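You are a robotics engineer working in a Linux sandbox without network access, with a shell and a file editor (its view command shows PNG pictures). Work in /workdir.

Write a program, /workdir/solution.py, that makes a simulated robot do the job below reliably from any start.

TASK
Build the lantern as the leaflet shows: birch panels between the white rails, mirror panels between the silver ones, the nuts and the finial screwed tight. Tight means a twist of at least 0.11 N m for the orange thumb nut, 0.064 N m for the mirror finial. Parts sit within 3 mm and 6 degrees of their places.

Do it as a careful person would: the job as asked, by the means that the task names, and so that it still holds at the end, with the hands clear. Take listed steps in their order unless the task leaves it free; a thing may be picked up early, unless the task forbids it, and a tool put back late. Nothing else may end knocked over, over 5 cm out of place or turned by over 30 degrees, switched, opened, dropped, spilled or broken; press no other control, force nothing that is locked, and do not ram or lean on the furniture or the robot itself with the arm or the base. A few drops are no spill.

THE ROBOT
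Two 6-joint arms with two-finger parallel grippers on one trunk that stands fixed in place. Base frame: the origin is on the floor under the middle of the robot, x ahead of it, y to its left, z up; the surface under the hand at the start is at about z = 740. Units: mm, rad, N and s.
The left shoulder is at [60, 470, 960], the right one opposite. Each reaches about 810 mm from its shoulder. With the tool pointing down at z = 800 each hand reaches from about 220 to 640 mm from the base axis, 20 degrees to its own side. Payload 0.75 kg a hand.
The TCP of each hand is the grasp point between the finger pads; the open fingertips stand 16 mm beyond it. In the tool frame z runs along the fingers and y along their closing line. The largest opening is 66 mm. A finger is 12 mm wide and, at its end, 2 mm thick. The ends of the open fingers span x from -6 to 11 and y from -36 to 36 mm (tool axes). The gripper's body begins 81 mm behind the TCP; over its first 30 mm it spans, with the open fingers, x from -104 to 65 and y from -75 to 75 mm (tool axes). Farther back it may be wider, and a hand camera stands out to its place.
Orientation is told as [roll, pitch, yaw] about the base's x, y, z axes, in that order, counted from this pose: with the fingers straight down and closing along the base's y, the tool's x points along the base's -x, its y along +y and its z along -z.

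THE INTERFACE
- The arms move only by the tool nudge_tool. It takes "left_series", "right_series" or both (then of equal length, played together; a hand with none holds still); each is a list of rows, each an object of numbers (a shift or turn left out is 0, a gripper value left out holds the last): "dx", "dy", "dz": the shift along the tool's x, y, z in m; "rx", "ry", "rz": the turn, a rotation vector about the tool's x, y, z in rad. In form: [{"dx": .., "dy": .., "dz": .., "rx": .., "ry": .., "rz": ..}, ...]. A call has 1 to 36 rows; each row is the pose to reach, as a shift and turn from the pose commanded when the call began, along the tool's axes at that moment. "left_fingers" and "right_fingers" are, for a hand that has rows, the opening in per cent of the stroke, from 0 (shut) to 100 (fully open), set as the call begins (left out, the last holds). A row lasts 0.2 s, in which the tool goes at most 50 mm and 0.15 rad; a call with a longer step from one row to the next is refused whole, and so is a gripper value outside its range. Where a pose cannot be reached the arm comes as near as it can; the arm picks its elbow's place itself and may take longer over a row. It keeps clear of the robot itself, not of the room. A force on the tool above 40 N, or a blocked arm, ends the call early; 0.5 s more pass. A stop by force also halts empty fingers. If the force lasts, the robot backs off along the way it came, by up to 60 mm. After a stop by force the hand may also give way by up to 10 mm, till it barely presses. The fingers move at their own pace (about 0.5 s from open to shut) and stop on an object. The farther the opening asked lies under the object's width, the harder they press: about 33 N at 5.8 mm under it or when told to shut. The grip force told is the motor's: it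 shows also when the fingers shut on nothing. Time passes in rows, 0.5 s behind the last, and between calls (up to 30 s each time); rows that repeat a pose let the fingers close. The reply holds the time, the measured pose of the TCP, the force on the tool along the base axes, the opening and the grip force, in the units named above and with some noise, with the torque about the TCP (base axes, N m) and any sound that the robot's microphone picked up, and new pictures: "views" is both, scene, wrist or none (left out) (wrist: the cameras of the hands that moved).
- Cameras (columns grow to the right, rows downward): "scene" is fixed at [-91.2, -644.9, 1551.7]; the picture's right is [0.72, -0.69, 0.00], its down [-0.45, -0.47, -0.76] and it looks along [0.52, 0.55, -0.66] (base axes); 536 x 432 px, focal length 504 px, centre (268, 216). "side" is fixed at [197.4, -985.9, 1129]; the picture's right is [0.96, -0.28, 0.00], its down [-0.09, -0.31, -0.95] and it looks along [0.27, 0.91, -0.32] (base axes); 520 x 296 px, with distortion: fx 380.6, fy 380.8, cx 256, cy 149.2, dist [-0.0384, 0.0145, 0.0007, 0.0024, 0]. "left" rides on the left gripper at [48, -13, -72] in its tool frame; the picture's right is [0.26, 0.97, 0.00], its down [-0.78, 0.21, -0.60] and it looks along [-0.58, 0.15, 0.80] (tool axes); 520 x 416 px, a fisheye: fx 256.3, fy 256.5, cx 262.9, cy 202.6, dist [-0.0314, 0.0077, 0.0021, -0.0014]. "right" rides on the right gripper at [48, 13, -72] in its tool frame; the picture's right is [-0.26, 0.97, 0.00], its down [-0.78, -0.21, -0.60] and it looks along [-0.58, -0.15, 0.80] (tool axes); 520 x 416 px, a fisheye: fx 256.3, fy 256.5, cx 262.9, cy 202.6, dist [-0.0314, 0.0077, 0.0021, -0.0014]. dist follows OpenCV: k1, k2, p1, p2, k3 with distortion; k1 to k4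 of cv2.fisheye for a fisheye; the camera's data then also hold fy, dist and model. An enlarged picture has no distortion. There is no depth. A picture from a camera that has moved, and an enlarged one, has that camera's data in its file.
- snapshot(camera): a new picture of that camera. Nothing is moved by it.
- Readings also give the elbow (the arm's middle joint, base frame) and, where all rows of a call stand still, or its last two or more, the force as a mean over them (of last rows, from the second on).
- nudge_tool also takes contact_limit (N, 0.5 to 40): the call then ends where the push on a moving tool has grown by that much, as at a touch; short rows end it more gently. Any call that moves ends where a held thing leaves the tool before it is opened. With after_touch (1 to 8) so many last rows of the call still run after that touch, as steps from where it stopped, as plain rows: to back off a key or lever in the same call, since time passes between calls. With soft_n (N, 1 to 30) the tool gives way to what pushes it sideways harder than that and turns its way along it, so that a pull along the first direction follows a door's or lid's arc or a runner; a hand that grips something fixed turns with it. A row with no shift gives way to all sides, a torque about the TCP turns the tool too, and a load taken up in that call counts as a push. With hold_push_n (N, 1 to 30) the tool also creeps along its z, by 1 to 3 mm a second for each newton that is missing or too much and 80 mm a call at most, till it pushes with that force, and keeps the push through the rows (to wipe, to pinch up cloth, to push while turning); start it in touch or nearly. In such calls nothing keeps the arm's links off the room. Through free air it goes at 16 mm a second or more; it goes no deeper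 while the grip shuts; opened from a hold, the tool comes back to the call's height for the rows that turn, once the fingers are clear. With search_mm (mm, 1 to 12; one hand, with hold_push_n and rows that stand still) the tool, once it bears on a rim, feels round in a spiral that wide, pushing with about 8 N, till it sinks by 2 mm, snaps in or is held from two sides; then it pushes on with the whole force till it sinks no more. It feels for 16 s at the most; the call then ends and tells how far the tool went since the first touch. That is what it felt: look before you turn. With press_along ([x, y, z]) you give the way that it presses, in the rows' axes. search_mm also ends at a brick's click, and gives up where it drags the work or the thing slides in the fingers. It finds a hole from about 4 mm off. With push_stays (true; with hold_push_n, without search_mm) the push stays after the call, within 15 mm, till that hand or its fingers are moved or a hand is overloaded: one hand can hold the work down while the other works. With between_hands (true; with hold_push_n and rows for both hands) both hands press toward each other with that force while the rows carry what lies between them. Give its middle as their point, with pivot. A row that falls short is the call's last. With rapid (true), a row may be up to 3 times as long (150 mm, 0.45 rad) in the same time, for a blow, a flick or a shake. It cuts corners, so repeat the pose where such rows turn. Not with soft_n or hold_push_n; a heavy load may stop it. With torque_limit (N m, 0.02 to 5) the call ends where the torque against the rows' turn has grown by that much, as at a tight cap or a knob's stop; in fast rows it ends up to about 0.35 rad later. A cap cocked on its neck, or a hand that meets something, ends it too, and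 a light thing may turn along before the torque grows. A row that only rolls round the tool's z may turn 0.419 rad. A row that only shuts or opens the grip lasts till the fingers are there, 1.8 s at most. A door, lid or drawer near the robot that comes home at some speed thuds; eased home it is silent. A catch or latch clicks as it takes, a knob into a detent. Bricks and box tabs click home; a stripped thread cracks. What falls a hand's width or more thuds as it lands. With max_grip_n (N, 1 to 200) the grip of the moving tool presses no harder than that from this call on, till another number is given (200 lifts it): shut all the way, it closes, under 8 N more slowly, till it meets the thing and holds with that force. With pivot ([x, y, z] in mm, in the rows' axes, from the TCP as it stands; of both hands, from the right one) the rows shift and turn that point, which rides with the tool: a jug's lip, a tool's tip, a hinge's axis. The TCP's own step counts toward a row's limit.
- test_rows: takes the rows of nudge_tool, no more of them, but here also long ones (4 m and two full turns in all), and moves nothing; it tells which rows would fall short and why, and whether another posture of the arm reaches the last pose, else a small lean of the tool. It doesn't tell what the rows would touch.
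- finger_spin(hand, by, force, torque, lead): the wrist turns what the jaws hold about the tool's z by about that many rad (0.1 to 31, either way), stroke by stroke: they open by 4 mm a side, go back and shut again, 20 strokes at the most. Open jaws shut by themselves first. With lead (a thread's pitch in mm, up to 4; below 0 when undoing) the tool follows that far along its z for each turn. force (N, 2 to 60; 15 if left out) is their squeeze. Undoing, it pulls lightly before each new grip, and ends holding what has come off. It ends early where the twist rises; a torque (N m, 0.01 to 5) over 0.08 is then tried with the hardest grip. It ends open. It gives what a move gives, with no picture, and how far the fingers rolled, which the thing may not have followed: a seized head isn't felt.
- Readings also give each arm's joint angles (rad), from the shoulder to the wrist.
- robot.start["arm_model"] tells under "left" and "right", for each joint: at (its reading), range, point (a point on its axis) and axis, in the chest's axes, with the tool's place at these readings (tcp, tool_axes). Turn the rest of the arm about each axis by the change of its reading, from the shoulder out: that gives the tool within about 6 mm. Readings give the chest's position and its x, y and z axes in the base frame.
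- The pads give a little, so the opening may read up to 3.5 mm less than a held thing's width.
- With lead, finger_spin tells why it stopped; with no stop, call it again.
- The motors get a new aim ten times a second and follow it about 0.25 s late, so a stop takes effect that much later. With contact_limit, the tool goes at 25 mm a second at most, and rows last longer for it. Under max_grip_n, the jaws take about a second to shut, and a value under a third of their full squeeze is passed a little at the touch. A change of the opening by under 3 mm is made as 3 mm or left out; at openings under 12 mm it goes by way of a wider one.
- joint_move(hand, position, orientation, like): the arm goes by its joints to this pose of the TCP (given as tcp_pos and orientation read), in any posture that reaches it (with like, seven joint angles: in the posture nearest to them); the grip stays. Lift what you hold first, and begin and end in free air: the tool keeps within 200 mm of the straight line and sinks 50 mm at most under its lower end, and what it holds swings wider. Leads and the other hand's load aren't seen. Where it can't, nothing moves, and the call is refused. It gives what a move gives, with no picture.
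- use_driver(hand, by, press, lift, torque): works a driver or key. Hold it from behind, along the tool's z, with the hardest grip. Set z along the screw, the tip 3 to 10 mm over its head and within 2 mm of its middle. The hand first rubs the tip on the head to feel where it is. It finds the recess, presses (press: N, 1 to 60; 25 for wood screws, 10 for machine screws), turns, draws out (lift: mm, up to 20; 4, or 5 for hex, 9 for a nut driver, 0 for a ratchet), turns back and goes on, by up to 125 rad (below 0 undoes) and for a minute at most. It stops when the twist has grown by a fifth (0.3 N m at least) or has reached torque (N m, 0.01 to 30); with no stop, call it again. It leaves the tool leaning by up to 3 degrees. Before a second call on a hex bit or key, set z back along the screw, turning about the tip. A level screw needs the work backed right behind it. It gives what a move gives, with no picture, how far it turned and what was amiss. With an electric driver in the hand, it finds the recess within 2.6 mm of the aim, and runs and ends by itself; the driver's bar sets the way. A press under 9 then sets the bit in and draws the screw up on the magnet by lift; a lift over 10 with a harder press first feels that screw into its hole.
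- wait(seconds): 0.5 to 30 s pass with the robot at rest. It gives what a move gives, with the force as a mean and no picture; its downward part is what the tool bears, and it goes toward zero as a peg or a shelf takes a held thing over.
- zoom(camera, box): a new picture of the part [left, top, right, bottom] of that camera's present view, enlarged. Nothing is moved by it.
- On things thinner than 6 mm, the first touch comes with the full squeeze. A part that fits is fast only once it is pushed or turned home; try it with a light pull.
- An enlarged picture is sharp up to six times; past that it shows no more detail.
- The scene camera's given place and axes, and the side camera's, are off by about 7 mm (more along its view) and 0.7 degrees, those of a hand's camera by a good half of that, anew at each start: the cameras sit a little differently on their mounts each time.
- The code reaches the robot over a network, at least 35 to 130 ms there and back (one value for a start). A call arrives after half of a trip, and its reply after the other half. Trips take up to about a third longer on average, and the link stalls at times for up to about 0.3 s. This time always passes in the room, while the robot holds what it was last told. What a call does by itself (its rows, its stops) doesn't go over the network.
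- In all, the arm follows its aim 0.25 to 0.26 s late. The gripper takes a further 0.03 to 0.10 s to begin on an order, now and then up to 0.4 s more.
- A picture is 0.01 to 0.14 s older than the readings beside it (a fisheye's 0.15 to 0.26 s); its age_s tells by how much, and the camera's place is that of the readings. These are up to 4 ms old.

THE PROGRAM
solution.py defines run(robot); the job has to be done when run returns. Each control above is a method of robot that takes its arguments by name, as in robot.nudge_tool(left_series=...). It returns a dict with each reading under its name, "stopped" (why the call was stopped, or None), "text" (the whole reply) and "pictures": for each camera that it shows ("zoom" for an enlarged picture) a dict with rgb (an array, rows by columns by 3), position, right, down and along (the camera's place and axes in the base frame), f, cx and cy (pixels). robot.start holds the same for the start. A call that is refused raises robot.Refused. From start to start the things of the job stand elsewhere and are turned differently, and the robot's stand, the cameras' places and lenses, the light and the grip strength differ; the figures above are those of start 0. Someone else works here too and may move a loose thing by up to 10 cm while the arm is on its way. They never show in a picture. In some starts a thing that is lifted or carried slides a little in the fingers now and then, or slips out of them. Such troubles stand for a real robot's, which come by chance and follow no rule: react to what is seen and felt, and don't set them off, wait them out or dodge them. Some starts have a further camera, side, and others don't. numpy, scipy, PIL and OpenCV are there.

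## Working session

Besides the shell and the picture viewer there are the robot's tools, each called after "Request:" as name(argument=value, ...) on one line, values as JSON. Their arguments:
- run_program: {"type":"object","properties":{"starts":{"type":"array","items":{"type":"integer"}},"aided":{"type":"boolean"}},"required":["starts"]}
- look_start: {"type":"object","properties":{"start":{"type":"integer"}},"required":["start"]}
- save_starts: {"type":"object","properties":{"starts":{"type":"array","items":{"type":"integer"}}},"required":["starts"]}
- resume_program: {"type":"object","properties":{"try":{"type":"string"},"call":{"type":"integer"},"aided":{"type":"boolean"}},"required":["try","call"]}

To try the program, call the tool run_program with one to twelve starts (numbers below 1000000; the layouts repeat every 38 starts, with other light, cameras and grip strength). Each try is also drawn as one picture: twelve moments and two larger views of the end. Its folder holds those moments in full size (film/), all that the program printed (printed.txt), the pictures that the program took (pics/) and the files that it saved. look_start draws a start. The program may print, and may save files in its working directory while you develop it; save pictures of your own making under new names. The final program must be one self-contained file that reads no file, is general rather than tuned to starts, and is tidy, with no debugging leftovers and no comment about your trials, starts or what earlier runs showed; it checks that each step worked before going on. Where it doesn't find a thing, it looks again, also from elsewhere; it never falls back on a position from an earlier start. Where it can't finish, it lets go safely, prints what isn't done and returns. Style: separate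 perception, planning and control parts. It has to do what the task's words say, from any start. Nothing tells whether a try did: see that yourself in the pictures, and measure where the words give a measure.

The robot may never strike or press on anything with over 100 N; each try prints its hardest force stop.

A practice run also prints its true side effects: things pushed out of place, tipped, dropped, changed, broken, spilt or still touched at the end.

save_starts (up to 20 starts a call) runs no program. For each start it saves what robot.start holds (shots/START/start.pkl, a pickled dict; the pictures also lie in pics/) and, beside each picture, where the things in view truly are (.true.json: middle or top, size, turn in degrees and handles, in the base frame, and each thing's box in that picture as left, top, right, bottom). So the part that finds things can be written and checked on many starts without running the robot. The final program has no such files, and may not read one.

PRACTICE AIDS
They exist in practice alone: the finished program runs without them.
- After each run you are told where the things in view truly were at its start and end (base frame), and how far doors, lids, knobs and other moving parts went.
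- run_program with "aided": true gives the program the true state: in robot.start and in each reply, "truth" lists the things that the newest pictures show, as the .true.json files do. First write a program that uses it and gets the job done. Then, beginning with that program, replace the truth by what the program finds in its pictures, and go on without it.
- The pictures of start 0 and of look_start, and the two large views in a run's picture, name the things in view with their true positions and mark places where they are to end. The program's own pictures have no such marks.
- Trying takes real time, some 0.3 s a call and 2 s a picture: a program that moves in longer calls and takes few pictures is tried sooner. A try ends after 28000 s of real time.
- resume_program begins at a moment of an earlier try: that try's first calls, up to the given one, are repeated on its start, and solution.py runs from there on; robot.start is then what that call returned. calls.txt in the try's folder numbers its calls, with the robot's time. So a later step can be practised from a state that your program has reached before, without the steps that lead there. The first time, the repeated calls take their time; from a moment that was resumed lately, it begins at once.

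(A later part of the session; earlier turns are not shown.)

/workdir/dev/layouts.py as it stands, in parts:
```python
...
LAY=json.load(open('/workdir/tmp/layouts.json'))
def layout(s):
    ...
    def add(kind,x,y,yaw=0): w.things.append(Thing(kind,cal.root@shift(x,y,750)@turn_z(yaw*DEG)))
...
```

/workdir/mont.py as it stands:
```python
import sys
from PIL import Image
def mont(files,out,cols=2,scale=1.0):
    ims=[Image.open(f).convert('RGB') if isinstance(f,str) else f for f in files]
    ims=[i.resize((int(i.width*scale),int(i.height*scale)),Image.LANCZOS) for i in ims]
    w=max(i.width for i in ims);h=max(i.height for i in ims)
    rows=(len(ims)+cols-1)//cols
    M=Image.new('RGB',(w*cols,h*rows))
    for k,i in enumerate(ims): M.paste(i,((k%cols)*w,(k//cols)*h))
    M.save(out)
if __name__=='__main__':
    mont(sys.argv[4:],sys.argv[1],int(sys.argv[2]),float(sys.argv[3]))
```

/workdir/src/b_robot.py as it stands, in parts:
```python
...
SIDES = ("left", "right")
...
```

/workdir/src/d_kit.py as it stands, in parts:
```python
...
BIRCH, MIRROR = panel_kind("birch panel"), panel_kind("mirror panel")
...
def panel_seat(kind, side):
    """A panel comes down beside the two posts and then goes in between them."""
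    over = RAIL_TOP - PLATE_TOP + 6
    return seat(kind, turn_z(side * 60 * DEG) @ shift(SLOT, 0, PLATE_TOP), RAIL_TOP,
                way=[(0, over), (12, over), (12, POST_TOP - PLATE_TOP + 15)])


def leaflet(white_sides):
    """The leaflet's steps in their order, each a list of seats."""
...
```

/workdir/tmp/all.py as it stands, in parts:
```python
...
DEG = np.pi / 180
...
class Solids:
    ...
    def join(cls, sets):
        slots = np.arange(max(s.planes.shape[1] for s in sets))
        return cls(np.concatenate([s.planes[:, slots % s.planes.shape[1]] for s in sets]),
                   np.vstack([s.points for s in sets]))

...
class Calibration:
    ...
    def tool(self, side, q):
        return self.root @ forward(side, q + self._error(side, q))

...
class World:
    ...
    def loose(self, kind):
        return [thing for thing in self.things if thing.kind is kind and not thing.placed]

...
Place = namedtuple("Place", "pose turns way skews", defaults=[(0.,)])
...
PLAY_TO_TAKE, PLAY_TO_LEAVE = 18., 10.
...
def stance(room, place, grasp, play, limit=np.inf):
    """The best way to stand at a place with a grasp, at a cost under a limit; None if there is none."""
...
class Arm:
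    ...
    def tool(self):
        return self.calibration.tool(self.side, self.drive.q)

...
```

```bash
cd /workdir && cat src/i_grasps.py src/k_control.py
```

```text
# ======================================================================
# Planning: which hand takes a part, and how
# ======================================================================

# A place to take a part from or to put it: its pose, the turns that do as well, the way out of it
# as steps aside (along the part's x) and up, and the angles by which the hand may stand askew there.
Place = namedtuple("Place", "pose turns way skews", defaults=[(0.,)])
Stance = namedtuple("Stance", "cost side grasp pose tool")
# One hand takes a part and one puts it. If they aren't the same, it changes hands at the meeting.
Move = namedtuple("Move", "cost take put meeting", defaults=[None])
Meeting = namedtuple("Meeting", "pose giver taker")

PLAY_TO_TAKE, PLAY_TO_LEAVE = 18., 10.
LEAST_GAP = 2.
HANDOVER_APPROACH = 45.


def along(pose, aside, up):
    """The shift that takes a part from its place to a point of the way out."""
    return shift(*aside * pose[:3, 0] + [0, 0, up])


def strain(q):
    """How awkward a posture is: stretched out, twisted, or with the wrist nearly straight."""
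    return max(0., 0.95 - q[2]) * 3 + max(0., 0.6 - q[4]) * 4 + abs(q[3]) * 0.4 + abs(q[5]) * 0.15


def least_gap(room, tools, opening):
    """The least gap round the hand along straight lines through some poses."""
    least = np.inf
    for start, end in zip(tools, tools[1:]):
        done, length = 0., gap(start, end)[0]
        while least >= LEAST_GAP and done < length:
            here = room.clearance(blend(start, end, done / length), opening, low=True)
            least, done = min(least, here), done + max(5., 1.5 * here)
    return least


def stance(room, place, grasp, play, limit=np.inf):
    """The best way to stand at a place with a grasp, at a cost under a limit; None if there is none."""
    reached = []
    for turn, skew in itertools.product(place.turns, place.skews):
        pose = place.pose @ turn
        tool = pose @ grasp.tool @ shift(*PAD) @ turn_x(skew) @ shift(*-PAD)
        low = room.readings(tool)
        high = None if low is None else room.readings(along(pose, *place.way[-1]) @ tool)
        if high is not None and np.abs(high - low).max() < 1.:
            reached.append(Stance(max(strain(low), strain(high)) + abs(skew) * 12, room.side, grasp, pose, tool))
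    best = None
    for option in sorted(reached, key=lambda option: option.cost):
        if option.cost >= limit:
            break
        tool = option.tool
        least = least_gap(room, [tool, shift(z=place.way[-1][1]) @ tool], min(grasp.width + play, STROKE))
        if least >= LEAST_GAP and len(place.way) > 1:
            tools = [tool] + [along(option.pose, *step) @ tool for step in place.way]
            least = min(least, least_gap(room, tools, grasp.width))
        cost = option.cost + max(0., 7 - least) * 0.15
        if least >= LEAST_GAP and cost < limit:
            best, limit = option._replace(cost=cost), cost
    return best


def plan_move(rooms, kind, starts, goal, limit):
    """The easiest way for one hand to carry a part from one of some places to a goal.

    Returns the start's index and the move, or None.
    """
    best = None
    for grasp, room in itertools.product(kind.grasps, rooms):
        if grasp.cost >= limit:
            break
        put = stance(room, goal, grasp, PLAY_TO_LEAVE, limit - grasp.cost)
        for index, start in enumerate(starts if put else []):
            take = stance(room, start, grasp, PLAY_TO_TAKE, 2 * (limit - grasp.cost - put.cost))
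            if take:
                limit = grasp.cost + put.cost + take.cost / 2
                best = index, Move(limit, take, put)
    return best


def hands_gap(one, one_tool, other, other_tool, opening):
    """The gap between two hands on one part."""
    between = inverse(one_tool) @ other_tool
    return min(hand_solids(one, opening).distance(apply(between, hand_skin(other, opening))).min(),
               hand_solids(other, opening).distance(apply(inverse(between), hand_skin(one, opening))).min())


def plan_meeting(rooms, world, giver, giver_tool, taker, taker_tool):
    """A pose of a part in the air at which both hands, given in the part's axes, are at ease."""
    if hands_gap(giver, giver_tool, taker, taker_tool, 20.) < 7.:
        return None
    rooms, options = {room.side: room for room in rooms}, []
    middle = (apply(giver_tool, PAD) + apply(taker_tool, PAD)) / 2
    for yaw, pitch, aside in itertools.product(range(0, 360, 15), (0, -20, 20), (0, -70, 70)):
        pose = shift(*world.from_robot(-130, aside, 250)) @ turn_z(yaw * DEG) @ turn_x(pitch * DEG) @ shift(*-middle)
        postures = (rooms[side].readings(pose @ tool @ shift(z=-back)) for back in (0, HANDOVER_APPROACH)
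                    for side, tool in ((giver, giver_tool), (taker, taker_tool)))
        postures = list(itertools.takewhile(lambda q: q is not None, postures))
        if len(postures) == 4:
            options.append((sum(map(strain, postures)) / 4 + abs(pitch) / 60, pose))
    for cost, pose in sorted(options, key=lambda option: option[0]):
        if min(rooms[giver].clearance(pose @ giver_tool, STROKE), rooms[taker].clearance(pose @ taker_tool, STROKE)) > 20:
            return cost, Meeting(pose, giver_tool, taker_tool)
    return None


def plan_handover(rooms, world, kind, starts, goal, limit):
    """As `plan_move`, but with the part passed from one hand to the other."""
    puts = [stance(room, goal, grasp, PLAY_TO_LEAVE, limit - grasp.cost) for grasp in kind.grasps for room in rooms]
    puts = sorted(filter(None, puts), key=lambda put: put.cost + put.grasp.cost)[:24]
    takes = [(index, stance(room, start, grasp, PLAY_TO_TAKE, limit - grasp.cost))
             for room in rooms if any(put.side != room.side for put in puts)
             for index, start in enumerate(starts) for grasp in kind.grasps]
    pairs = [((take.cost + take.grasp.cost) / 2 + put.cost + put.grasp.cost, index, take, put)
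             for (index, take), put in itertools.product(takes, puts) if take and take.side != put.side]
    best, tried = None, set()
    for cost, index, take, put in sorted(pairs, key=lambda pair: pair[0]):
        if cost + 0.5 >= limit:
            break
        if (take.side, id(take.grasp), id(put.grasp)) not in tried:
            tried.add((take.side, id(take.grasp), id(put.grasp)))
            for turn in kind.turns:
                found = plan_meeting(rooms, world, take.side, take.grasp.tool, put.side, turn @ put.grasp.tool)
                if found and cost + found[0] < limit:
                    limit = cost + found[0]
                    best = index, Move(limit, take, put, found[1])
    return best


def free_spots(world, kind):
    """Free places on the mat between the arms, the handiest first."""
    solids, spots = world.solids(), []
    for ahead, aside in itertools.product(range(-135, 100, 35), range(-280, 281, 35)):
        spot = world.from_robot(ahead, aside, 0)
        if ahead - kind.radius > World.MAT_NEAR and solids.distance(np.array([spot + [0, 0, 5]]))[0] > kind.radius + 38:
            spots.append((max(np.linalg.norm(spot - world.calibration.shoulder(side)) for side in SIDES), spot))
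    return [shift(*spot) for _, spot in sorted(spots, key=lambda entry: entry[0])]


def plan_stopover(rooms, world, kind, starts, goal, limit):
    """As `plan_move`, but to a spot on the mat from where the goal is easier. The cost is of both legs."""
    best, yaws = None, np.arange(0, 360 / kind.folds, 30) * DEG if kind.folds else [0.]
    for spot, yaw in itertools.product(free_spots(world, kind)[:12:2], yaws):
        stop = Place(spot @ turn_z(yaw), kind.turns, [(0, 45)])
        second = plan_move(rooms, kind, [stop], goal, limit - 0.5)
        first = second and plan_move(rooms, kind, starts, stop, limit - second[1].cost)
        if first:
            best = first[0], first[1]._replace(cost=first[1].cost + second[1].cost)
            limit = best[1].cost - 0.5
    return best


def standing_place(thing):
    """Where a loose part stands, as a place to take it from. A panel may be taken askew."""
    skews = np.array([0, -4, 4, -8, 8]) * DEG if thing.kind in PANELS else (0.,)
    return Place(thing.pose, thing.kind.turns, [(0, 36 if thing.kind in PANELS else 50)], skews)


def plan_next(world, seat):
    """Which loose part goes to a seat, and its next move: straight there if that is easy enough."""
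    kind, rooms = seat.kind, [world.room(side) for side in SIDES]
    things = world.loose(kind)
    starts, goal = [standing_place(thing) for thing in things], Place(seat.pose, seat.turns, seat.way)
    detour, limit = 2., 12.
    best = plan_move(rooms, kind, starts, goal, limit)
    if best is None or best[1].cost > detour + 1.2:
        planner = plan_handover if kind in PANELS else plan_stopover
        best = planner(rooms, world, kind, starts, goal, best[1].cost - detour if best else limit) or best
    if best is None:
        raise Trouble("no way to bring the %s to its place" % kind.name)
    return things[best[0]], best[1]


# ======================================================================
# Control: the arms
# ======================================================================

class Link:
    """Passes calls on to the robot and keeps the newest readings."""

    def __init__(self, robot):
        self.robot, self.reply = robot, robot.start

    def call(self, name, **arguments):
        reply = getattr(self.robot, name)(**arguments)
        if "left_tcp_pos" in reply:
            self.reply = reply
        return reply

    def pose(self, side):
        roll, pitch, yaw = self.reply[side + "_orientation"]
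        return shift(*self.reply[side + "_tcp_pos"]) @ turn_z(yaw) @ turn_y(pitch) @ turn_x(roll) @ TOOL_DOWN

    def joints(self, side):
        """The joints' readings, refined by the reading of the tool's pose."""
        q = np.delete(self.reply[side + "_joint angles"], 2)
        weights = 1 / np.r_[[0.17] * 3, [0.8e-3] * 3]
        slopes = jacobian(side, q) * weights[:, None]
        miss = to_twist(inverse(forward(side, q)) @ self.pose(side)) * weights
        return q + np.linalg.solve(slopes.T @ slopes + np.eye(6) / 0.6e-3 ** 2, slopes.T @ miss)


class Play:
    """How far each joint rests from its command: it sags, and friction holds it back.

    `bearing` is 1 or -1 for a joint that is being dragged one way or the other. What the rough
    model misses is learnt on the way, by a small Kalman filter for each joint.
    """

    SAG = np.array([0, 3.0, 2.2, 6., 6., 6.]) * 1e-3
    FRICTION = np.array([2.8, 3., 9., 4., 4., 5.]) * 1e-3
    FRICTION_UNDER_LOAD = np.array([0, 1.7, 0, 0, 0, 0]) * 1e-3
    TAKE_UP = 1.2e-3

    def __init__(self, side):
        self.side, self.bearing = side, np.zeros(6)
        self.learnt = np.zeros((6, 2))
        self.cov = np.tile(np.diag([3e-3, 2e-3]) ** 2, (6, 1, 1))

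    def lag(self, q):
        torques = weight_torques(self.side, q)
        friction = self.FRICTION + self.FRICTION_UNDER_LOAD * np.abs(torques) + self.learnt[:, 1]
        return self.SAG * torques + self.learnt[:, 0] - self.bearing * friction

    def command(self, previous, q):
        """The command that takes the joints on from one posture to the next."""
        self.bearing = np.clip(self.bearing + (q - previous) / self.TAKE_UP, -1, 1)
        self.doubt(np.abs(q - previous).max() * 4e-5)
        return q - self.lag(q)

    def doubt(self, variance):
        self.cov += np.diag([1., 0.15]) * variance * (self.cov[:, :1, :1] < 3e-3 ** 2 + 10 * variance)

    def learn(self, miss, noise):
        for joint in np.flatnonzero(np.abs(self.bearing) == 1):
            slope, cov = np.array([1., -self.bearing[joint]]), self.cov[joint]
            gain = cov @ slope / (slope @ cov @ slope + noise ** 2)
            self.learnt[joint] += gain * miss[joint]
            self.cov[joint] = cov - np.outer(gain, slope @ cov)


class Drive:
    """Moves one arm so that its joints' readings follow a path."""

    ROW_TIME = 0.2

    def __init__(self, link, side):
        self.link, self.side, self.play = link, side, Play(side)
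        self.goal = self.q
        self.aim = link.pose(side)

    @property
    def q(self):
        return self.link.joints(self.side)

    @property
    def opening(self):
        return self.link.reply[self.side + "_gripper_width"]

    def restart(self, q):
        """Commands a posture outright, so that the command is known again. For free air."""
        self.play.bearing[:] = 0
        self.goal, self.aim = q, forward(self.side, q - self.play.lag(q))
        r = self.aim @ TOOL_DOWN
        orientation = [np.arctan2(r[2, 1], r[2, 2]), -np.arcsin(r[2, 0]), np.arctan2(r[1, 0], r[0, 0])]
        self.link.call("joint_move", hand=self.side, position=self.aim[:3, 3].tolist(),
                       orientation=[float(angle) for angle in orientation], like=np.insert(q, 2, 0).tolist())

    def timed(self, path, speed):
        """One posture a row along a path, gently gaining and losing speed."""
        path = np.array([self.goal] + list(path))
        path = np.vstack([path[:1]] + [np.linspace(a, b, 2 + int(np.abs(b - a).max() / 0.08))[1:]
                                       for a, b in zip(path, path[1:])])
        tools = [forward(self.side, q) for q in path]
        steps = np.c_[[gap(a, b) for a, b in zip(tools, tools[1:])], np.abs(np.diff(path, axis=0)).max(1)]
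        limits = np.array([speed, min(0.68, speed / 120), min(1.1, speed / 50)]) * self.ROW_TIME
        rows = np.r_[0, np.cumsum((steps / limits).max(1) + 1e-9)]
        for count in itertools.count(max(1, int(rows[-1]))):
            middles = np.arange(count) + 0.5
            paces = np.minimum(1, np.minimum(middles / 1.5, (count - middles) / 2))
            if paces.sum() >= rows[-1]:
                marks = np.cumsum(paces) / paces.sum() * rows[-1]
                return list(np.array([np.interp(marks, rows, column) for column in path.T]).T)

    def send(self, postures, opening=None, **options):
        """Plays one posture a row. Returns the last reply; after a stop the rest is left out."""
        aims = [self.aim]
        for q in postures:
            aim = forward(self.side, self.play.command(self.goal, q))
            parts = int(max(np.array(gap(aims[-1], aim)) / [49, 0.147])) + 1
            aims += [blend(aims[-1], aim, part / parts) for part in range(1, parts + 1)]
            self.goal = q
        if opening is not None:
            options[self.side + "_fingers"] = float(np.clip(100 * opening / STROKE, 0, 100))
        aims.pop(0)
        while aims:
            twists = [to_twist(inverse(self.aim) @ aim) for aim in aims[:36]]
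            twists = list(itertools.takewhile(lambda twist: np.linalg.norm(twist[3:]) < 2.9, twists))
            rows = [dict(zip(("dx", "dy", "dz", "rx", "ry", "rz"), (twist / [1e3, 1e3, 1e3, 1, 1, 1]).tolist()))
                    for twist in twists]
            reply = self.link.call("nudge_tool", **{self.side + "_series": rows}, **options)
            self.aim, aims = aims[len(rows) - 1], aims[len(rows):]
            if reply["stopped"]:
                self.resume()
                break
        return reply

    def resume(self):
        """Takes up the count after the robot has moved or stopped by itself."""
        self.play.bearing[:] = 0
        self.play.doubt(5e-3 ** 2)
        self.goal = self.q
        self.aim = forward(self.side, self.goal - self.play.lag(self.goal))

    def follow(self, path, speed=220., rest=0, free=True, **options):
        """Follows a path of postures, and rests for some rows. In `free` air it learns the play."""
        postures = self.timed(path, speed)
        reply = self.send(postures + postures[-1:] * rest, **options)
        if free and not reply["stopped"]:
            self.play.learn(self.q - self.goal, 0.4e-3 if speed <= 40 else 4e-3)
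        return reply
```

```bash
cd /workdir && cat src/l_arm.py src/m_start.py dev/harness.py dev/xlib.py dev/e8.py dev/layouts.py dev/lib.py tmp/p1.py
```

```text
class Arm:
    """One arm with its hand and camera, working in the world's axes."""

    SLOW = 30.

    def __init__(self, link, side, world):
        self.link, self.side, self.world = link, side, world
        self.drive = Drive(link, side)
        self.lens = View(link.robot.start["pictures"][side])
        self.other = self.load = None

    @property
    def calibration(self):
        return self.world.calibration

    @property
    def tool(self):
        return self.calibration.tool(self.side, self.drive.q)

    @property
    def goal(self):
        return self.calibration.tool(self.side, self.drive.goal)

    @property
    def hand(self):
        return Hand(self.side, self.drive.q, self.drive.opening, self.load)

    def room(self, *without, alone=False):
        return self.world.room(self.side, [] if alone else [self.other.hand], without)

    def readings(self, tool):
        q = self.calibration.readings(self.side, tool)
        if q is None:
            raise Trouble("a pose is out of reach")
        return q

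    def line(self, *tools):
        """The postures along straight lines through poses of the tool."""
        path = []
        for start, end in zip((self.goal, *tools), tools):
            count = int(max(np.array(gap(start, end)) / [8, 0.05])) + 1
            path += [self.readings(blend(start, end, step / count)) for step in range(1, count + 1)]
        return path

    def glide(self, *tools, **options):
        return self.drive.follow(self.line(*tools), **options)

    def travel(self, q, opening=None, **options):
        """Goes to a posture by a free way."""
        widest = max(self.drive.opening, opening or 0)
        route = self.room().route(self.drive.goal, q, widest, self.load)
        if route is None:
            raise Trouble("no free way for the %s arm" % self.side)
        reply = self.drive.follow(route, opening=opening, **options)
        if reply["stopped"]:
            raise Trouble("the %s arm was stopped on its way" % self.side)
        return reply

    def settle(self, tool, point, tolerance=0.45, tries=3, way=(0, 0, -1)):
        """Brings a point of the hand exactly to its place, every joint ready to go on along `way`.

        Each joint comes up from the side that it will keep moving to, so that its friction is
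        taken up. Returns by how much the point is off across that way.
        """
        way = np.array(way, float)
        q, back = self.readings(tool), self.readings(shift(*-5 * way) @ tool)
        onward = np.where(q >= back, 1., -1.)
        run_up = q - onward * np.maximum(np.abs(q - back), 3.5e-3)
        for _ in range(tries):
            postures = self.drive.timed([run_up - onward * 3e-3], 80.)
            self.drive.send(postures + [run_up] + list(np.linspace(run_up, q, 4)[1:]))
            self.drive.play.learn(self.drive.q - q, 0.4e-3)
            miss = apply(self.tool, point) - apply(tool, point)
            miss = np.linalg.norm(miss - way * (miss @ way))
            note("settle", self.side, miss, (self.drive.q - q) * 1e3, onward)
            if miss < tolerance:
                break
        return miss

    def _view(self, picture):
        q = self.drive.q
        tool = self.calibration.tool(self.side, q)
        blockers = [fingers(self.drive.opening).grown(1.5).at(tool),
                    hand_solids(self.other.side, self.other.drive.opening).grown(1.5).at(self.other.tool)]
        view = View(picture, tool @ self.calibration.mount[self.side], self.calibration.camera_cov(self.side, q),
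                    Solids.join(blockers))
        view.side, view.q = self.side, q
        return view

    def wide_picture(self):
        return self.link.call("snapshot", camera=self.side)["pictures"][self.side]

    def wide_view(self):
        return self._view(self.wide_picture())

    def close_view(self, points):
        """An enlarged view that takes in the given points, as far as the camera can."""
        pixels = self.lens.pixels(apply(inverse(self.calibration.camera(self.side, self.drive.q)), points))
        size = np.array(self.lens.rgb.shape[1::-1])
        low, high = np.clip(pixels.min(0), 0, size), np.clip(pixels.max(0), 0, size)
        half = np.clip((high - low).max() / 2 + 6, 42, size.min() / 2)
        middle = np.clip((low + high) / 2, half, size - half)
        frame = np.r_[middle - half, middle + half].tolist()
        return self._view(self.link.call("zoom", camera=self.side, box=frame)["pictures"]["zoom"])


# ======================================================================
# The job: getting one's bearings
# ======================================================================

MAT_LEVEL = 750.
# Swing, tilt and roll of the tool (degrees) and the camera's distance for the views of the base.
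CALIBRATION_VIEWS = ((0, 15, 0, 250), (0, 15, 70, 230), (-10, 25, 130, 230), (35, 30, -20, 240),
                     (0, 15, -70, 230), (-35, 30, 20, 240), (0, 42, 0, 250))


class Bench:
    """Both arms, and what is known about the table."""

    def __init__(self, robot):
        self.link = Link(robot)
        self.world = World(Calibration(shift(450, 0, MAT_LEVEL)))
        self.arms = {side: Arm(self.link, side, self.world) for side in SIDES}
        self.arms["left"].other, self.arms["right"].other = self.arms["right"], self.arms["left"]
        self.white_sides = None

    @property
    def calibration(self):
        return self.world.calibration

    @staticmethod
    def high_posture(side, swing, reach, tilt):
        """A posture high over the table, swung from straight ahead toward the other arm."""
        azimuth = SIGN[side] * swing * DEG
        place = SHOULDER[side] + [reach * np.cos(azimuth), reach * np.sin(azimuth), 50]
        return backward(side, shift(*place) @ lean(azimuth, tilt * DEG))

    def park(self, arm):
        arm.travel(self.high_posture(arm.side, 25, 330, 5))

    def wake(self):
        for side, arm in self.arms.items():
            arm.drive.restart(self.high_posture(side, 25, 330, 5))

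    def spot_base(self, arm):
        """Looks for the base from high up. Returns the view, and the base's pose in it."""
        for swing, reach, tilt in ((52, 520, 20), (35, 500, 15), (70, 540, 25), (50, 400, 10), (52, 600, 35)):
            arm.drive.follow([self.high_posture(arm.side, swing, reach, tilt)], opening=STROKE, rest=2)
            view = arm.wide_view()
            view.cov = np.zeros((6, 6))
            base = find_base(view, 0.)
            if base is not None:
                return view, base
        raise Trouble("the base isn't to be seen")

    def adopt_base(self, view, base):
        """Makes the base's axes the world's, with the long rods where the model has them."""
        view = copy.copy(view)
        view.pose, view.blockers = inverse(base) @ view.pose, view.blockers.at(inverse(base))
        if long_rods_swapped([view]):
            base = base @ turn_z(60 * DEG)
        base = inverse(self.calibration.root) @ base
        self.world.calibration = Calibration(shift(*base[:2, 3], MAT_LEVEL) @ turn_z(heading(base[:2, 0])))

    def anchor(self, view, hiding=()):
        """Corrects a view's camera pose by the base in it, and learns from that. True if it could."""
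        probe = view.among(*(thing.solids for thing in self.world.things[1:]), *hiding)
        probe.cov = np.zeros((6, 6))
        result = fit(BASE, np.eye(4), carry(view.pose, view.cov), [probe])
        note("anchor", view.side, result.match, result.count, to_twist(result.pose) / [1, 1, 1, DEG, DEG, DEG])
        if result.match < 0.5 or result.count < 50:
            return False
        view.pose, view.blockers = inverse(result.pose) @ view.pose, view.blockers.at(inverse(result.pose))
        view.cov = carry(inverse(view.pose), result.cov)
        self.calibration.saw_base(view.side, view.q, view.pose,
                                  adjoint(view.pose).T @ result.information @ adjoint(view.pose))
        return True

    def calibrate(self, arm, first):
        """Shows an arm's camera the base from several sides. Returns those views."""
        view, base = self.spot_base(arm)
        camera = inverse(base) @ view.pose
        if first:
            self.adopt_base(view, base)
        expected = self.calibration.camera(arm.side, view.q)
        camera = min((turn_z(k * 60 * DEG) @ camera for k in range(6)), key=lambda pose: gap(pose, expected)[1])
        self.calibration.saw_base(arm.side, view.q, camera, np.linalg.inv(carry(inverse(camera), spread(0.6, 0.4))))
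        views, pictures = [], []
        for swing, tilt, roll, distance in CALIBRATION_VIEWS:
            q = look_posture(arm.room(), (0, 0, PLATE_TOP), distance, *np.array([swing, tilt, roll]) * DEG)
            if q is not None:
                arm.travel(q, rest=1)
                pictures.append(arm.wide_picture())
                view = arm._view(pictures[-1])
                if self.anchor(view):
                    views.append(view)
        mount = find_mount(arm.side, pictures) if len(views) >= 4 else None
        if mount is None:
            raise Trouble("the %s camera could not be calibrated" % arm.side)
        self.calibration.saw_fingers(arm.side, *mount)
        return views


# ---------------- development harness ----------------
import os, pickle, time, traceback, io, sys, json
cv2.setNumThreads(1)
np.set_printoptions(precision=2, suppress=True, linewidth=200)
START = int(os.getcwd().rsplit('start', 1)[1]) if 'start' in os.getcwd() else -1
class Dev:
    calls = 0; t = 0.; truth = None; t0 = time.time()
def note(*a):
    with open('log.txt', 'a') as f:
        f.write('%4d %6.1f ' % (Dev.calls, Dev.t) + ' '.join('%.2f' % x if isinstance(x, (float, np.floating)) else str(x) for x in a) + '\n')
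class Pick(pickle.Pickler):
    def persistent_id(s, o):
        if isinstance(o, Spy): return '@robot'
        if isinstance(o, (type, Model)) or callable(o):
            for k, v in globals().items():
                if v is o and (not isinstance(o, type) or o.__module__ == __name__): return k
class Unpick(pickle.Unpickler):
    def persistent_load(s, k): return Dev.robot if k == '@robot' else globals()[k]
def dump(name, obj):
    with open(name, 'wb') as f: Pick(f).dump(obj)
def undump(name):
    with open(name, 'rb') as f: return Unpick(f).load()
def keep(tag, **k):
    with open('keep.pkl', 'ab') as f: Pick(f).dump(dict(k, tag=tag, call=Dev.calls))
def kept(run):
    out = []
    with open(run + '/keep.pkl', 'rb') as f:
        while f.peek(1): out.append(Unpick(f).load())
    return out
def _slim(self):
    d = dict(self.__dict__); d['rgb'] = cv2.imencode('.png', np.rint(self.rgb).clip(0, 255).astype(np.uint8), [cv2.IMWRITE_PNG_COMPRESSION, 1])[1]; return d
def _fat(self, d):
    self.__dict__.update(d); self.rgb = cv2.imdecode(d['rgb'], 1).astype(np.float32)
View.__getstate__, View.__setstate__ = _slim, _fat
View.__copy__ = lambda self: (v := object.__new__(View), v.__dict__.update(self.__dict__))[0]
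class Spy:
    def __init__(s, robot):
        s.r = robot; s.start = robot.start; s.Refused = robot.Refused; Dev.robot = s; Dev.truth = robot.start.get('truth')
    def __getattr__(s, n):
        def f(**a):
            Dev.calls += 1
            r = getattr(s.r, n)(**a); Dev.t = r.get('t', Dev.t); Dev.truth = r.get('truth') or Dev.truth
            extra = [l for l in r['text'].split('\n') if not l.startswith(('t:', 'left_', 'right_', 'chest', 'left joints', 'right joints'))]
            if n not in ('zoom', 'snapshot') and (extra or r['stopped']): note('TEXT', n, r['stopped'], ' | '.join(extra)[:600])
            with open('calls.pkl', 'ab') as g: pickle.dump((Dev.calls, n, a, {k: v for k, v in r.items() if k not in ('pictures', 'text')}), g)
            return r
        return f
Dev.robot = None
def checkpoint(obj, name=''):
    dump('cp%04d.pkl' % Dev.calls, obj); note('CHECKPOINT', name, 'cpu', time.process_time(), 'wall', time.time() - Dev.t0)
def resumed(robot):
    if robot.start['t'] < 0.5: return None
    path = open('/workdir/tmp/resume.txt').read().strip()
    Dev.calls = int(path[-8:-4]); obj = undump(path); note('RESUMED', path)
    return obj
def truth(bench, name):
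    return [(apply(bench.calibration.root, t['centre']), t) for t in Dev.truth if name in t['name']]
def run(robot):
    robot = Spy(robot)
    try: main(robot)
    except Exception:
        note(traceback.format_exc()); print(traceback.format_exc()[-400:])
    note('END cpu', time.process_time(), 'wall', time.time() - Dev.t0)
def startup(robot):
    T = robot.start['truth']
    b = Bench(robot); b.wake(); views = []
    for side in ('right', 'left'):
        views += b.calibrate(b.arms[side], side == 'right'); b.park(b.arms[side])
    b.white_sides = white_sides(views); R = b.calibration.root
    K = {'candle': CANDLE, 'post': POST, 'birch': BIRCH, 'mirror p': MIRROR, 'frame': FRAME, 'roof': ROOF, 'nut': NUT}
    for t in T:
        k = [v for n, v in K.items() if n in t['name']][0]
        yaw = t['yaw'] + (90 if k in (BIRCH, MIRROR) else 30)
        for dy in ((0, -50, -100) if k is NUT else (0,)):
            p = R @ shift(t['centre'][0], t['centre'][1] + dy, 750) @ turn_z(yaw * DEG); p[2, 3] = 0
            b.world.things.append(Thing(k, p))
        if k is NUT: b.world.things.append(Thing(FINIAL, p @ turn_z(-yaw * DEG) @ shift(70, 75, 0)))
    return b
def tw(p): return to_twist(p) / [1, 1, 1, DEG, DEG, DEG]
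def xtake(b, thing, goal, sides=SIDES):
    kind = thing.kind
    m = plan_move([b.arms[s].room(alone=True) for s in sides], kind, Place(thing.pose, kind.turns, 60), goal)
    arm = b.arms[m.side]; note('plan', m.side, m.cost, np.arccos(-m.take.tool[2, 2]) / DEG)
    arm.travel(arm.readings(shift(z=60) @ m.take.tool), opening=STROKE, rest=1)
    v = arm.close_view(thing.skin); f = fit(kind, m.take.pose, spread((3, 3, .5), (.3, .3, 3 if kind.folds else .01)), [v]); keep('look', view=v, pose=f.pose, kind=kind)
    note('seen', f.match, f.count, tw(inverse(m.take.pose) @ f.pose))
    thing.pose = shift(*f.pose[:2, 3], 0) @ turn_z(heading(f.pose[:2, 0])); tool = thing.pose @ m.grasp.tool
    arm.glide(shift(z=12) @ tool, opening=min(STROKE, m.grasp.width + 18), speed=80); arm.glide(tool, speed=30, rest=1)
    note('at grasp', tw(inverse(tool) @ arm.tool))
    arm.drive.send([arm.drive.goal] * 4, opening=0); note('closed', arm.drive.opening, b.link.reply[arm.side + '_finger_force'], tw(inverse(tool) @ arm.tool))
    in_hand = inverse(arm.tool) @ thing.pose; b.world.things.remove(thing); arm.load = Load(thing, in_hand)
    arm.glide(shift(z=20) @ tool, speed=40, free=False); arm.glide(shift(z=115 if kind.height > 60 else 60) @ tool, rest=1)
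    v = arm.close_view(apply(arm.tool @ in_hand, kind.skin)); v.cov = spread(.1, .05)
    f = fit(kind, arm.tool @ in_hand, carry(inverse(in_hand) @ shift(*PAD), spread((1.2, .5, 1.2), (2, 2, 1.5))), [v]); keep('held', view=v, pose=f.pose, kind=kind)
    note('held', arm.drive.opening, f.match, f.count, tw(inverse(arm.tool @ in_hand) @ f.pose), np.sqrt(np.diag(f.cov))[:3])
    arm.load = Load(thing, inverse(arm.tool) @ f.pose)
    return arm, m
def xmeasure(b, arm, tag='meas', anchor=True):
    thing, in_hand = arm.load; kind = thing.kind; guess = arm.tool @ in_hand; pts = apply(guess, kind.skin)
    views = [arm.close_view(np.vstack([pts[pts[:, 2] < pts[:, 2].min() + 40], guess[:3, 3] + box((-45, 45), (-45, 45), (-20,))])), arm.other.close_view(np.vstack([pts, prism(6, 70, 14, 20)]))]
    for v in views: b.anchor(v, [kind.solids.at(guess).grown(2)])
    guess = arm.tool @ in_hand; cov = carry(inverse(in_hand) @ shift(*PAD), spread(1., 1.5))
    vs = [v.among(b.world.solids()) for v in views]
    fs = [fit(kind, guess, cov, x) for x in (vs[:1], vs[1:], vs)]
    for f in fs: note(tag, f.match, f.count, f.pose[:3, 3] - guess[:3, 3], f.pose[:2, 2] / DEG, np.sqrt(np.diag(f.cov))[:3])
    keep(tag, views=vs, pose=f.pose, kind=kind); arm.load = Load(thing, inverse(arm.tool) @ f.pose)
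def xhover(b, arm, pose, rise):
    thing, in_hand = arm.load; tool = pose @ inverse(in_hand)
    hands = [Hand(arm.side, arm.readings(shift(z=z) @ tool), 30, arm.load) for z in (-15, 30)]
    pts = apply(pose, thing.kind.skin); pts = pts[pts[:, 2] < pose[2, 3] + 12]
    ray = pose[:3, 3] - (tool @ camera_mount(arm.side))[:3, 3]
    w = watch_posture(b.world.room(arm.other.side, hands + [arm.hand]), pts, Solids.join([b.world.solids(), hand_solids(arm.side, 20).at(tool)]), ray / np.linalg.norm(ray))
    note('watch', w); arm.other.travel(w[1])
    arm.travel(arm.readings(shift(z=rise) @ tool)); arm.glide(tool, speed=60, rest=1)
def startup(robot):
    T = robot.start['truth']
    b = Bench(robot); b.wake(); views = []
    for side in ('right', 'left'):
        views += b.calibrate(b.arms[side], side == 'right'); b.park(b.arms[side])
    b.white_sides = white_sides(views); R = b.calibration.root
    K = {'candle': CANDLE, 'post': POST, 'birch': BIRCH, 'mirror p': MIRROR, 'frame': FRAME, 'roof': ROOF, 'nut': NUT}
    for t in T:
        k = [v for n, v in K.items() if n in t['name']][0]
        yaw = t['yaw'] + (90 if k in (BIRCH, MIRROR) else 30)
        for dy in ((0, -50, -100) if k is NUT else (0,)):
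            p = R @ shift(t['centre'][0], t['centre'][1] + dy, 750) @ turn_z(yaw * DEG); p[2, 3] = 0
            b.world.things.append(Thing(k, p))
        if k is NUT: b.world.things.append(Thing(FINIAL, p @ turn_z(-yaw * DEG) @ shift(70, 75, 0)))
    return b
def tw(p): return to_twist(p) / [1, 1, 1, DEG, DEG, DEG]
def xtake(b, thing, goal, sides=SIDES):
    kind = thing.kind
    m = plan_move([b.arms[s].room(alone=True) for s in sides], kind, Place(thing.pose, kind.turns, 60), goal)
    arm = b.arms[m.side]; note('plan', m.side, m.cost, np.arccos(-m.take.tool[2, 2]) / DEG)
    arm.travel(arm.readings(shift(z=60) @ m.take.tool), opening=STROKE, rest=1)
    v = arm.close_view(thing.skin); f = fit(kind, m.take.pose, spread((3, 3, .5), (.3, .3, 3 if kind.folds else .01)), [v]); keep('look', view=v, pose=f.pose, kind=kind)
    note('seen', f.match, f.count, tw(inverse(m.take.pose) @ f.pose))
    thing.pose = shift(*f.pose[:2, 3], 0) @ turn_z(heading(f.pose[:2, 0])); tool = thing.pose @ m.grasp.tool
    arm.glide(shift(z=12) @ tool, opening=min(STROKE, m.grasp.width + 18), speed=80); arm.glide(tool, speed=30, rest=1)
    note('at grasp', tw(inverse(tool) @ arm.tool))
    arm.drive.send([arm.drive.goal] * 4, opening=0); note('closed', arm.drive.opening, b.link.reply[arm.side + '_finger_force'], tw(inverse(tool) @ arm.tool))
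    in_hand = inverse(arm.tool) @ thing.pose; b.world.things.remove(thing); arm.load = Load(thing, in_hand)
    arm.glide(shift(z=20) @ tool, speed=40, free=False); arm.glide(shift(z=115 if kind.height > 60 else 60) @ tool, rest=1)
    v = arm.close_view(apply(arm.tool @ in_hand, kind.skin)); v.cov = spread(.1, .05)
    f = fit(kind, arm.tool @ in_hand, carry(inverse(in_hand) @ shift(*PAD), spread((1.2, .5, 1.2), (2, 2, 1.5))), [v]); keep('held', view=v, pose=f.pose, kind=kind)
    note('held', arm.drive.opening, f.match, f.count, tw(inverse(arm.tool @ in_hand) @ f.pose), np.sqrt(np.diag(f.cov))[:3])
    arm.load = Load(thing, inverse(arm.tool) @ f.pose)
    return arm, m
def xmeasure(b, arm, tag='meas', anchor=True):
    thing, in_hand = arm.load; kind = thing.kind; guess = arm.tool @ in_hand; pts = apply(guess, kind.skin)
    views = [arm.close_view(np.vstack([pts[pts[:, 2] < pts[:, 2].min() + 40], guess[:3, 3] + box((-45, 45), (-45, 45), (-20,))])), arm.other.close_view(np.vstack([pts, prism(6, 70, 14, 20)]))]
    for v in views: b.anchor(v, [kind.solids.at(guess).grown(2)])
    guess = arm.tool @ in_hand; cov = carry(inverse(in_hand) @ shift(*PAD), spread(1., 1.5))
    vs = [v.among(b.world.solids()) for v in views]
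    fs = [fit(kind, guess, cov, x) for x in (vs[:1], vs[1:], vs)]
    for f in fs: note(tag, f.match, f.count, f.pose[:3, 3] - guess[:3, 3], f.pose[:2, 2] / DEG, np.sqrt(np.diag(f.cov))[:3])
    keep(tag, views=vs, pose=f.pose, kind=kind); arm.load = Load(thing, inverse(arm.tool) @ f.pose)
def xhover(b, arm, pose, rise):
    thing, in_hand = arm.load; tool = pose @ inverse(in_hand)
    hands = [Hand(arm.side, arm.readings(shift(z=z) @ tool), 30, arm.load) for z in (-15, 30)]
    pts = apply(pose, thing.kind.skin); pts = pts[pts[:, 2] < pose[2, 3] + 12]
    ray = pose[:3, 3] - (tool @ camera_mount(arm.side))[:3, 3]
    w = watch_posture(b.world.room(arm.other.side, hands + [arm.hand]), pts, Solids.join([b.world.solids(), hand_solids(arm.side, 20).at(tool)]), ray / np.linalg.norm(ray))
    note('watch', w); arm.other.travel(w[1])
    arm.travel(arm.readings(shift(z=rise) @ tool)); arm.glide(tool, speed=60, rest=1)
def main(robot):
    b = startup(robot); m = START // 38
    kind, seat, rim = [(POST, shift(*RODS[1] + [0, 0, 14]), ROD_TOPS[1]), (BIRCH, turn_z(60 * DEG) @ shift(SLOT, 0, 14), RAIL_TOP), (CANDLE, shift(z=14), RING_TOP), (NUT, shift(*RODS[2] + [0, 0, 100]), ROD_TOPS[2])][m]
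    thing = [t for t in b.world.things if t.kind is kind][0]
    arm, mv = xtake(b, thing, Place(seat, kind.turns, 130 if m < 3 else 60))
    pose = mv.put.pose.copy(); pose[2, 3] = rim + 5
    xhover(b, arm, pose, max(25, 140 - pose[2, 3])); xmeasure(b, arm)
    arm.glide(pose @ inverse(arm.load.in_hand), speed=30, rest=1); xmeasure(b, arm)
    checkpoint((b, arm, pose))
    az = bearing_from(arm.room(), pose[:3, 3]); u, v = turn_z(az)[:3, :2].T
    if m == 1: u, v = pose[:3, 0], -pose[:3, 0]
    at = lambda: (arm.tool @ arm.load.in_hand)[:3, 3] - pose[:3, 3] + [0, 0, 5]
    def rel(): a = at(); return np.array([a @ u, a @ np.cross([0, 0, 1], u), a[2]])
    for d, r in [(u, 0), (u, 0), (v, .7), (u, .7), (v, 1.4), (u, 1.4), (-v, 1.4), (-u, 1.4), (v, 2.2), (u, 2.2), (v, 3.2), (u, 3.2), (u, 0)]:
        tool = shift(*d * r) @ pose @ inverse(arm.load.in_hand)
        arm.glide(shift(z=4) @ tool, speed=40, free=False); arm.glide(shift(z=-3) @ tool, speed=20); a0 = rel()
        arm.glide(shift(z=-9) @ tool, speed=20, free=False); a1 = rel()
        arm.glide(shift(z=-(15 if m != 2 else 13)) @ tool, speed=20, free=False, rest=1); a2 = rel()
        note('peck', r, a0, a1, a2, b.link.reply[arm.side + '_force'])
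        if r in (1.4, 3.2) and d is v: xmeasure(b, arm, 'pressed')
    arm.glide(pose @ inverse(arm.load.in_hand), speed=30, rest=1, free=False); xmeasure(b, arm)
import json
LAY=json.load(open('/workdir/tmp/layouts.json'))
def layout(s):
    o,T=LAY[str(s)]; cal=Calibration(shift(441+o[0],-16+o[1],750)@turn_z(60*DEG)); w=World(cal)
    def add(kind,x,y,yaw=0): w.things.append(Thing(kind,cal.root@shift(x,y,750)@turn_z(yaw*DEG)))
    for x,y in ((315,135),(315,215),(315,295),(375,175),(375,255),(375,335)): add(POST,x+o[0],y+o[1])
    for y in (145,235,325): add(BIRCH,470+o[0],y+o[1]); add(MIRROR,555+o[0],y+40+o[1])
    for y in (-255,-305,-355): add(NUT,315+o[0],y+o[1])
    add(FINIAL,385+o[0],-280+o[1],7*s)
    for k,n in ((CANDLE,'battery candle'),(FRAME,'top frame'),(ROOF,'lantern roof')): add(k,*T[n][0])
    return w
def describe(w,m):
    t=m.goal@m.grasp.tool; q=w.calibration.readings(m.side,t)
    return '%s%d%s:%.1f'%(m.side[0],round(np.arccos(-t[2,2])/DEG),'r' if t[2,0]>1e-3 else '',m.cost)
import glob,pickle,time,sys,os
SRC=''.join(open(f).read() for f in sorted(glob.glob('/workdir/src/[a-z]_*.py')))
for a in sys.argv[1:]:
    if a.startswith('SCALE='): SRC=SRC.replace('SCALE = 1.008',a)
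open('/workdir/tmp/all.py','w').write(SRC)
exec(compile(SRC,'/workdir/tmp/all.py','exec'))
np.set_printoptions(precision=2,suppress=True,linewidth=170)
from PIL import Image
sys.path.insert(0,'/workdir')
from mont import mont
def oldload(path):
    L=pickle.load(open(path+'/log.pkl','rb'))
    for e in L:
        for p in (e['reply'].get('pictures') or {}).values(): p['rgb']=cv2.imdecode(p['rgb'],1)
    return L
def draw(view,model,pose,sc=1.,im=None,col=(255,0,0),gamma=1.):
    if im is None: im=cv2.resize((255*(view.rgb/255)**gamma).clip(0,255).astype(np.uint8),None,fx=sc,fy=sc,interpolation=cv2.INTER_CUBIC)
    if model is None: return im
    E=visible_edges(model,pose,view)
    for u in (view.pixels(apply(inverse(view.pose)@pose,E[:,:3]))+.5)*sc-.5:
        cv2.circle(im,(int(u[0]*16),int(u[1]*16)),10,col,-1,cv2.LINE_AA,4)
    return im
def sheet(ims,cols=3,sc=1,out='/workdir/tmp/a.png'): mont([Image.fromarray(i) for i in ims],out,cols,sc)
exec(open('/workdir/dev/harness.py').read())
def note(*a): print(' '.join('%.2f' % x if isinstance(x, (float, np.floating)) else str(x) for x in a))
np.set_printoptions(precision=2,suppress=True,linewidth=170)
exec(open('/workdir/dev/lib.py').read()); exec(open('/workdir/dev/layouts.py').read())
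def ds(st): return '%s%d%s'%(st.side[0],round(np.arccos(-st.grasp.tool[2,2])/DEG),'r' if st.grasp.tool[2,0]>1e-3 else '')+('s' if gap(st.pose@st.grasp.tool,st.tool)[1]>.01 else '')
for s in [int(a) for a in sys.argv[1].split(',')]:
    w=layout(s); t0=time.time(); out=[]
    for step in leaflet([1,3,5]):
        out.append('|')
        for st in sorted(step,key=lambda st:-st.pose[:3,3]@w.from_robot(1,0,0)):
            for k in range(3):
                try: th,m=plan_next(w,st)
                except Trouble: out.append('--'); th=w.loose(st.kind)[0]; break
                stop=m.put.pose[2,3]<1
                out.append(ds(m.take)+('>'+ds(m.put) if m.meeting else '')+':%.1f'%m.cost+('+' if stop else ''))
                if not stop: break
                th.pose=m.put.pose
            th.pose,th.placed=st.pose,True
    print(s,LAY[str(s)][0],*out,'t%.0f'%(time.time()-t0),flush=True)
```

View /workdir/start0/pics/000_scene.png

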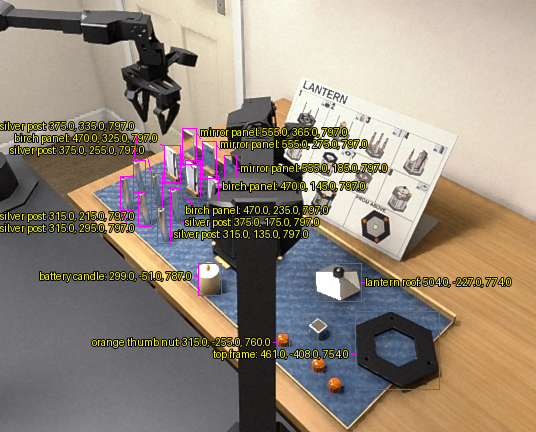

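```bash
cd /workdir && ls runs runs/010_start0 tmp | head -150; nproc; free -g; cat tmp/layouts.json | head -c 1500
```

```text
runs:
002_start0
003_start0
004_start0
004_start38
005_start0
005_start14
005_start3
005_start5
006_start0
007_start0
007_start14
007_start3
007_start5
008_start0
008_start114
008_start38
008_start76
009_start0
009_start114
009_start38
009_start76
010_start0
010_start114
010_start38
010_start76

runs/010_start0:
calls.pkl
calls.txt
cp0054.pkl
film
film.png
keep.pkl
log.txt
pics
printed.txt
solution.py

tmp:
a.png
all.py
b.png
d1.py
d2.py
fing.pkl
fit_birch.pkl
fit_candle.pkl
fit_finial.pkl
fit_frame.pkl
fit_mirror.pkl
fit_nut.pkl
fit_post.pkl
fit_roof.pkl
fitparts.py
fv.pkl
layouts.json
o1.txt
p1.py
poses.pkl
sights.pkl
v1.py
v2.py
v3.py
2
               total        used        free      shared  buff/cache   available
Mem:               3           0           3           0           0           3
Swap:              0           0           0
{"0": [[0, 0], {"battery candle": [[299.0, -51.0, 45.0]], "silver post": [[315.0, 135.0, -90.0], [315.0, 215.0, -90.0], [315.0, 295.0, -90.0], [375.0, 175.0, -90.0], [375.0, 255.0, -90.0], [375.0, 335.0, -90.0]], "birch panel": [[470.0, 145.0, -90.0], [470.0, 235.0, -90.0], [470.0, 325.0, -90.0]], "mirror panel": [[555.0, 185.0, -90.0], [555.0, 275.0, -90.0], [555.0, 365.0, -90.0]], "top frame": [[461.0, -408.0, 102.0]], "lantern roof": [[504.0, -227.0, -132.0]], "orange thumb nut": [[315.0, -255.0, -90.0]]}], "1": [[0, -50], {"battery candle": [[574.0, -39.0, -161.0]], "silver post": [[315.0, 85.0, -90.0], [315.0, 165.0, -90.0], [315.0, 245.0, -90.0], [375.0, 125.0, -90.0], [375.0, 205.0, -90.0], [375.0, 285.0, -90.0]], "birch panel": [[470.0, 95.0, -90.0], [470.0, 185.0, -90.0], [470.0, 275.0, -90.0]], "mirror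 panel": [[555.0, 135.0, -90.0], [555.0, 225.0, -90.0], [555.0, 315.0, -90.0]], "top frame": [[498.0, -470.0, 15.0]], "lantern roof": [[478.0, -236.0, -170.0]], "orange thumb nut": [[315.0, -305.0, -90.0]]}], "2": [[50, 0], {"battery candle": [[456.0, -163.0, 77.0]], "silver post": [[365.0, 135.0, -90.0], [365.0, 215.0, -90.0], [365.0, 295.0, -90.0], [425.0, 175.0, -90.0], [425.0, 255.0, -90.0], [425.0, 335.0, -90.0]], "birch panel": [[520.0, 145.0, -90.0], [520.0, 235.0, -90.0], [520.0, 325.0, -90.0]], "mirror panel": [[605.0, 185.0, -90.0], [605.0, 275.0, -90.0], [605.0, 365.0, -90.0]], "top frame": [[565.0, -422.0, 99.0]], "lantern roof": [[578.0, -230.0, -32.0]], "
```

```bash
cd /workdir && cat > tmp/p2.py <<'EOF'
exec(open('/workdir/dev/lib.py').read()); exec(open('/workdir/dev/layouts.py').read())
def ds(st): return '%2d%s:%3.1f'%(round(np.arccos(-st.grasp.tool[2,2])/DEG),'r' if st.grasp.tool[2,0]>1e-3 else ' ',st.cost+st.grasp.cost)
seen=set()
print('sides (robot azimuth):',[(60+60*k)%360 for k in range(6)])
for s in range(20):
    o=tuple(LAY[str(s)][0])
    if o in seen: continue
    seen.add(o)
    w=layout(s); L=leaflet([1,3,5])
    for st in L[0]+L[1]:
        th=w.loose(st.kind)[0]; th.pose,th.placed=st.pose,True
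    out=[]
    for k in range(6):
        st=panel_seat(BIRCH,k); goal=Place(st.pose,st.turns,st.way); r=[]
        for side in SIDES:
            room=w.room(side); best=None; limit=12
            for g in BIRCH.grasps:
                if g.cost>=limit: break
                p=stance(room,goal,g,PLAY_TO_LEAVE,limit-g.cost)
                if p: best=p; limit=p.cost+g.cost
            r.append(ds(best) if best else '   --  ')
        out.append('/'.join(r))
    print('%2d %-11s'%(s,o),' | '.join(out),flush=True)
EOF
time python3 tmp/p2.py
```

```text
sides (robot azimuth): [60, 120, 180, 240, 300, 0]
 0 (0, 0)      20 :0.8/   --   | 10 :1.0/20 :0.9 | 20 :0.6/10 :0.3 | 30 :1.7/10 :0.5 |    --  /20 :0.5 | 40 :3.1/30 :2.4
 1 (0, -50)    30 :1.5/   --   |    --  /20 :0.5 | 30 :1.5/10 :0.3 | 40 :4.0/10 :0.5 |    --  /10 :0.2 | 50 :4.7/20 :1.2
 2 (50, 0)     30 :1.4/   --   | 30 :2.9/30 :1.7 | 20 :1.2/20 :0.9 | 30 :2.6/10 :1.2 |    --  /20 :0.7 | 50 :5.1/50 :4.5
 3 (0, 150)    10 :0.2/   --   | 10 :0.5/   --   | 10 :0.4/50 :4.0 | 10 :0.2/   --   | 20 :0.8/40 :3.5 | 10 :0.4/   --  
 4 (0, 100)    10 :0.2/   --   | 10 :0.5/50 :4.4 | 10 :0.3/30 :2.2 | 10 :0.3/   --   | 30 :3.0/30 :1.9 | 20 :0.7/   --  
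 5 (100, 50)   30 :1.4/   --   | 20 :1.9/50 :4.5 | 20 :1.2/40 :3.6 | 30 :2.2/   --   |    --  /40 :2.9 |    --  /   --  
 9 (-50, 50)   10 :0.2/   --   | 10 :0.5/30 :1.6 | 10 :0.3/10 :0.6 | 10 :0.5/10 :0.7 |    --  /20 :0.5 | 20 :0.6/30 :2.3
11 (50, 100)   10 :0.4/   --   | 10 :0.4/   --   | 10 :0.4/40 :3.7 | 20 :0.8/   --   |    --  /40 :3.0 | 30 :2.2/   --  
14 (50, -50)   30 :2.4/   --   |    --  /20 :0.6 | 30 :2.5/10 :0.3 | 50 :4.6/10 :0.4 |    --  /20 :0.4 |    --  /30 :2.8
15 (50, 50)    20 :0.7/   --   | 20 :0.8/40 :3.3 | 20 :0.6/30 :2.0 | 30 :1.5/   --   |    --  /30 :1.6 | 40 :3.5/   --  
17 (0, 50)     10 :0.2/   --   | 10 :0.5/30 :2.2 | 10 :0.3/20 :1.0 | 20 :0.8/10 :1.6 |    --  /20 :0.8 | 20 :1.6/40 :4.0
18 (100, 0)    30 :2.4/   --   |    --  /40 :2.8 | 30 :2.5/20 :2.0 | 50 :4.2/30 :3.0 |    --  /30 :1.7 |    --  /   --  
real	0m7.249s
user	0m7.793s
sys	0m0.117s
```

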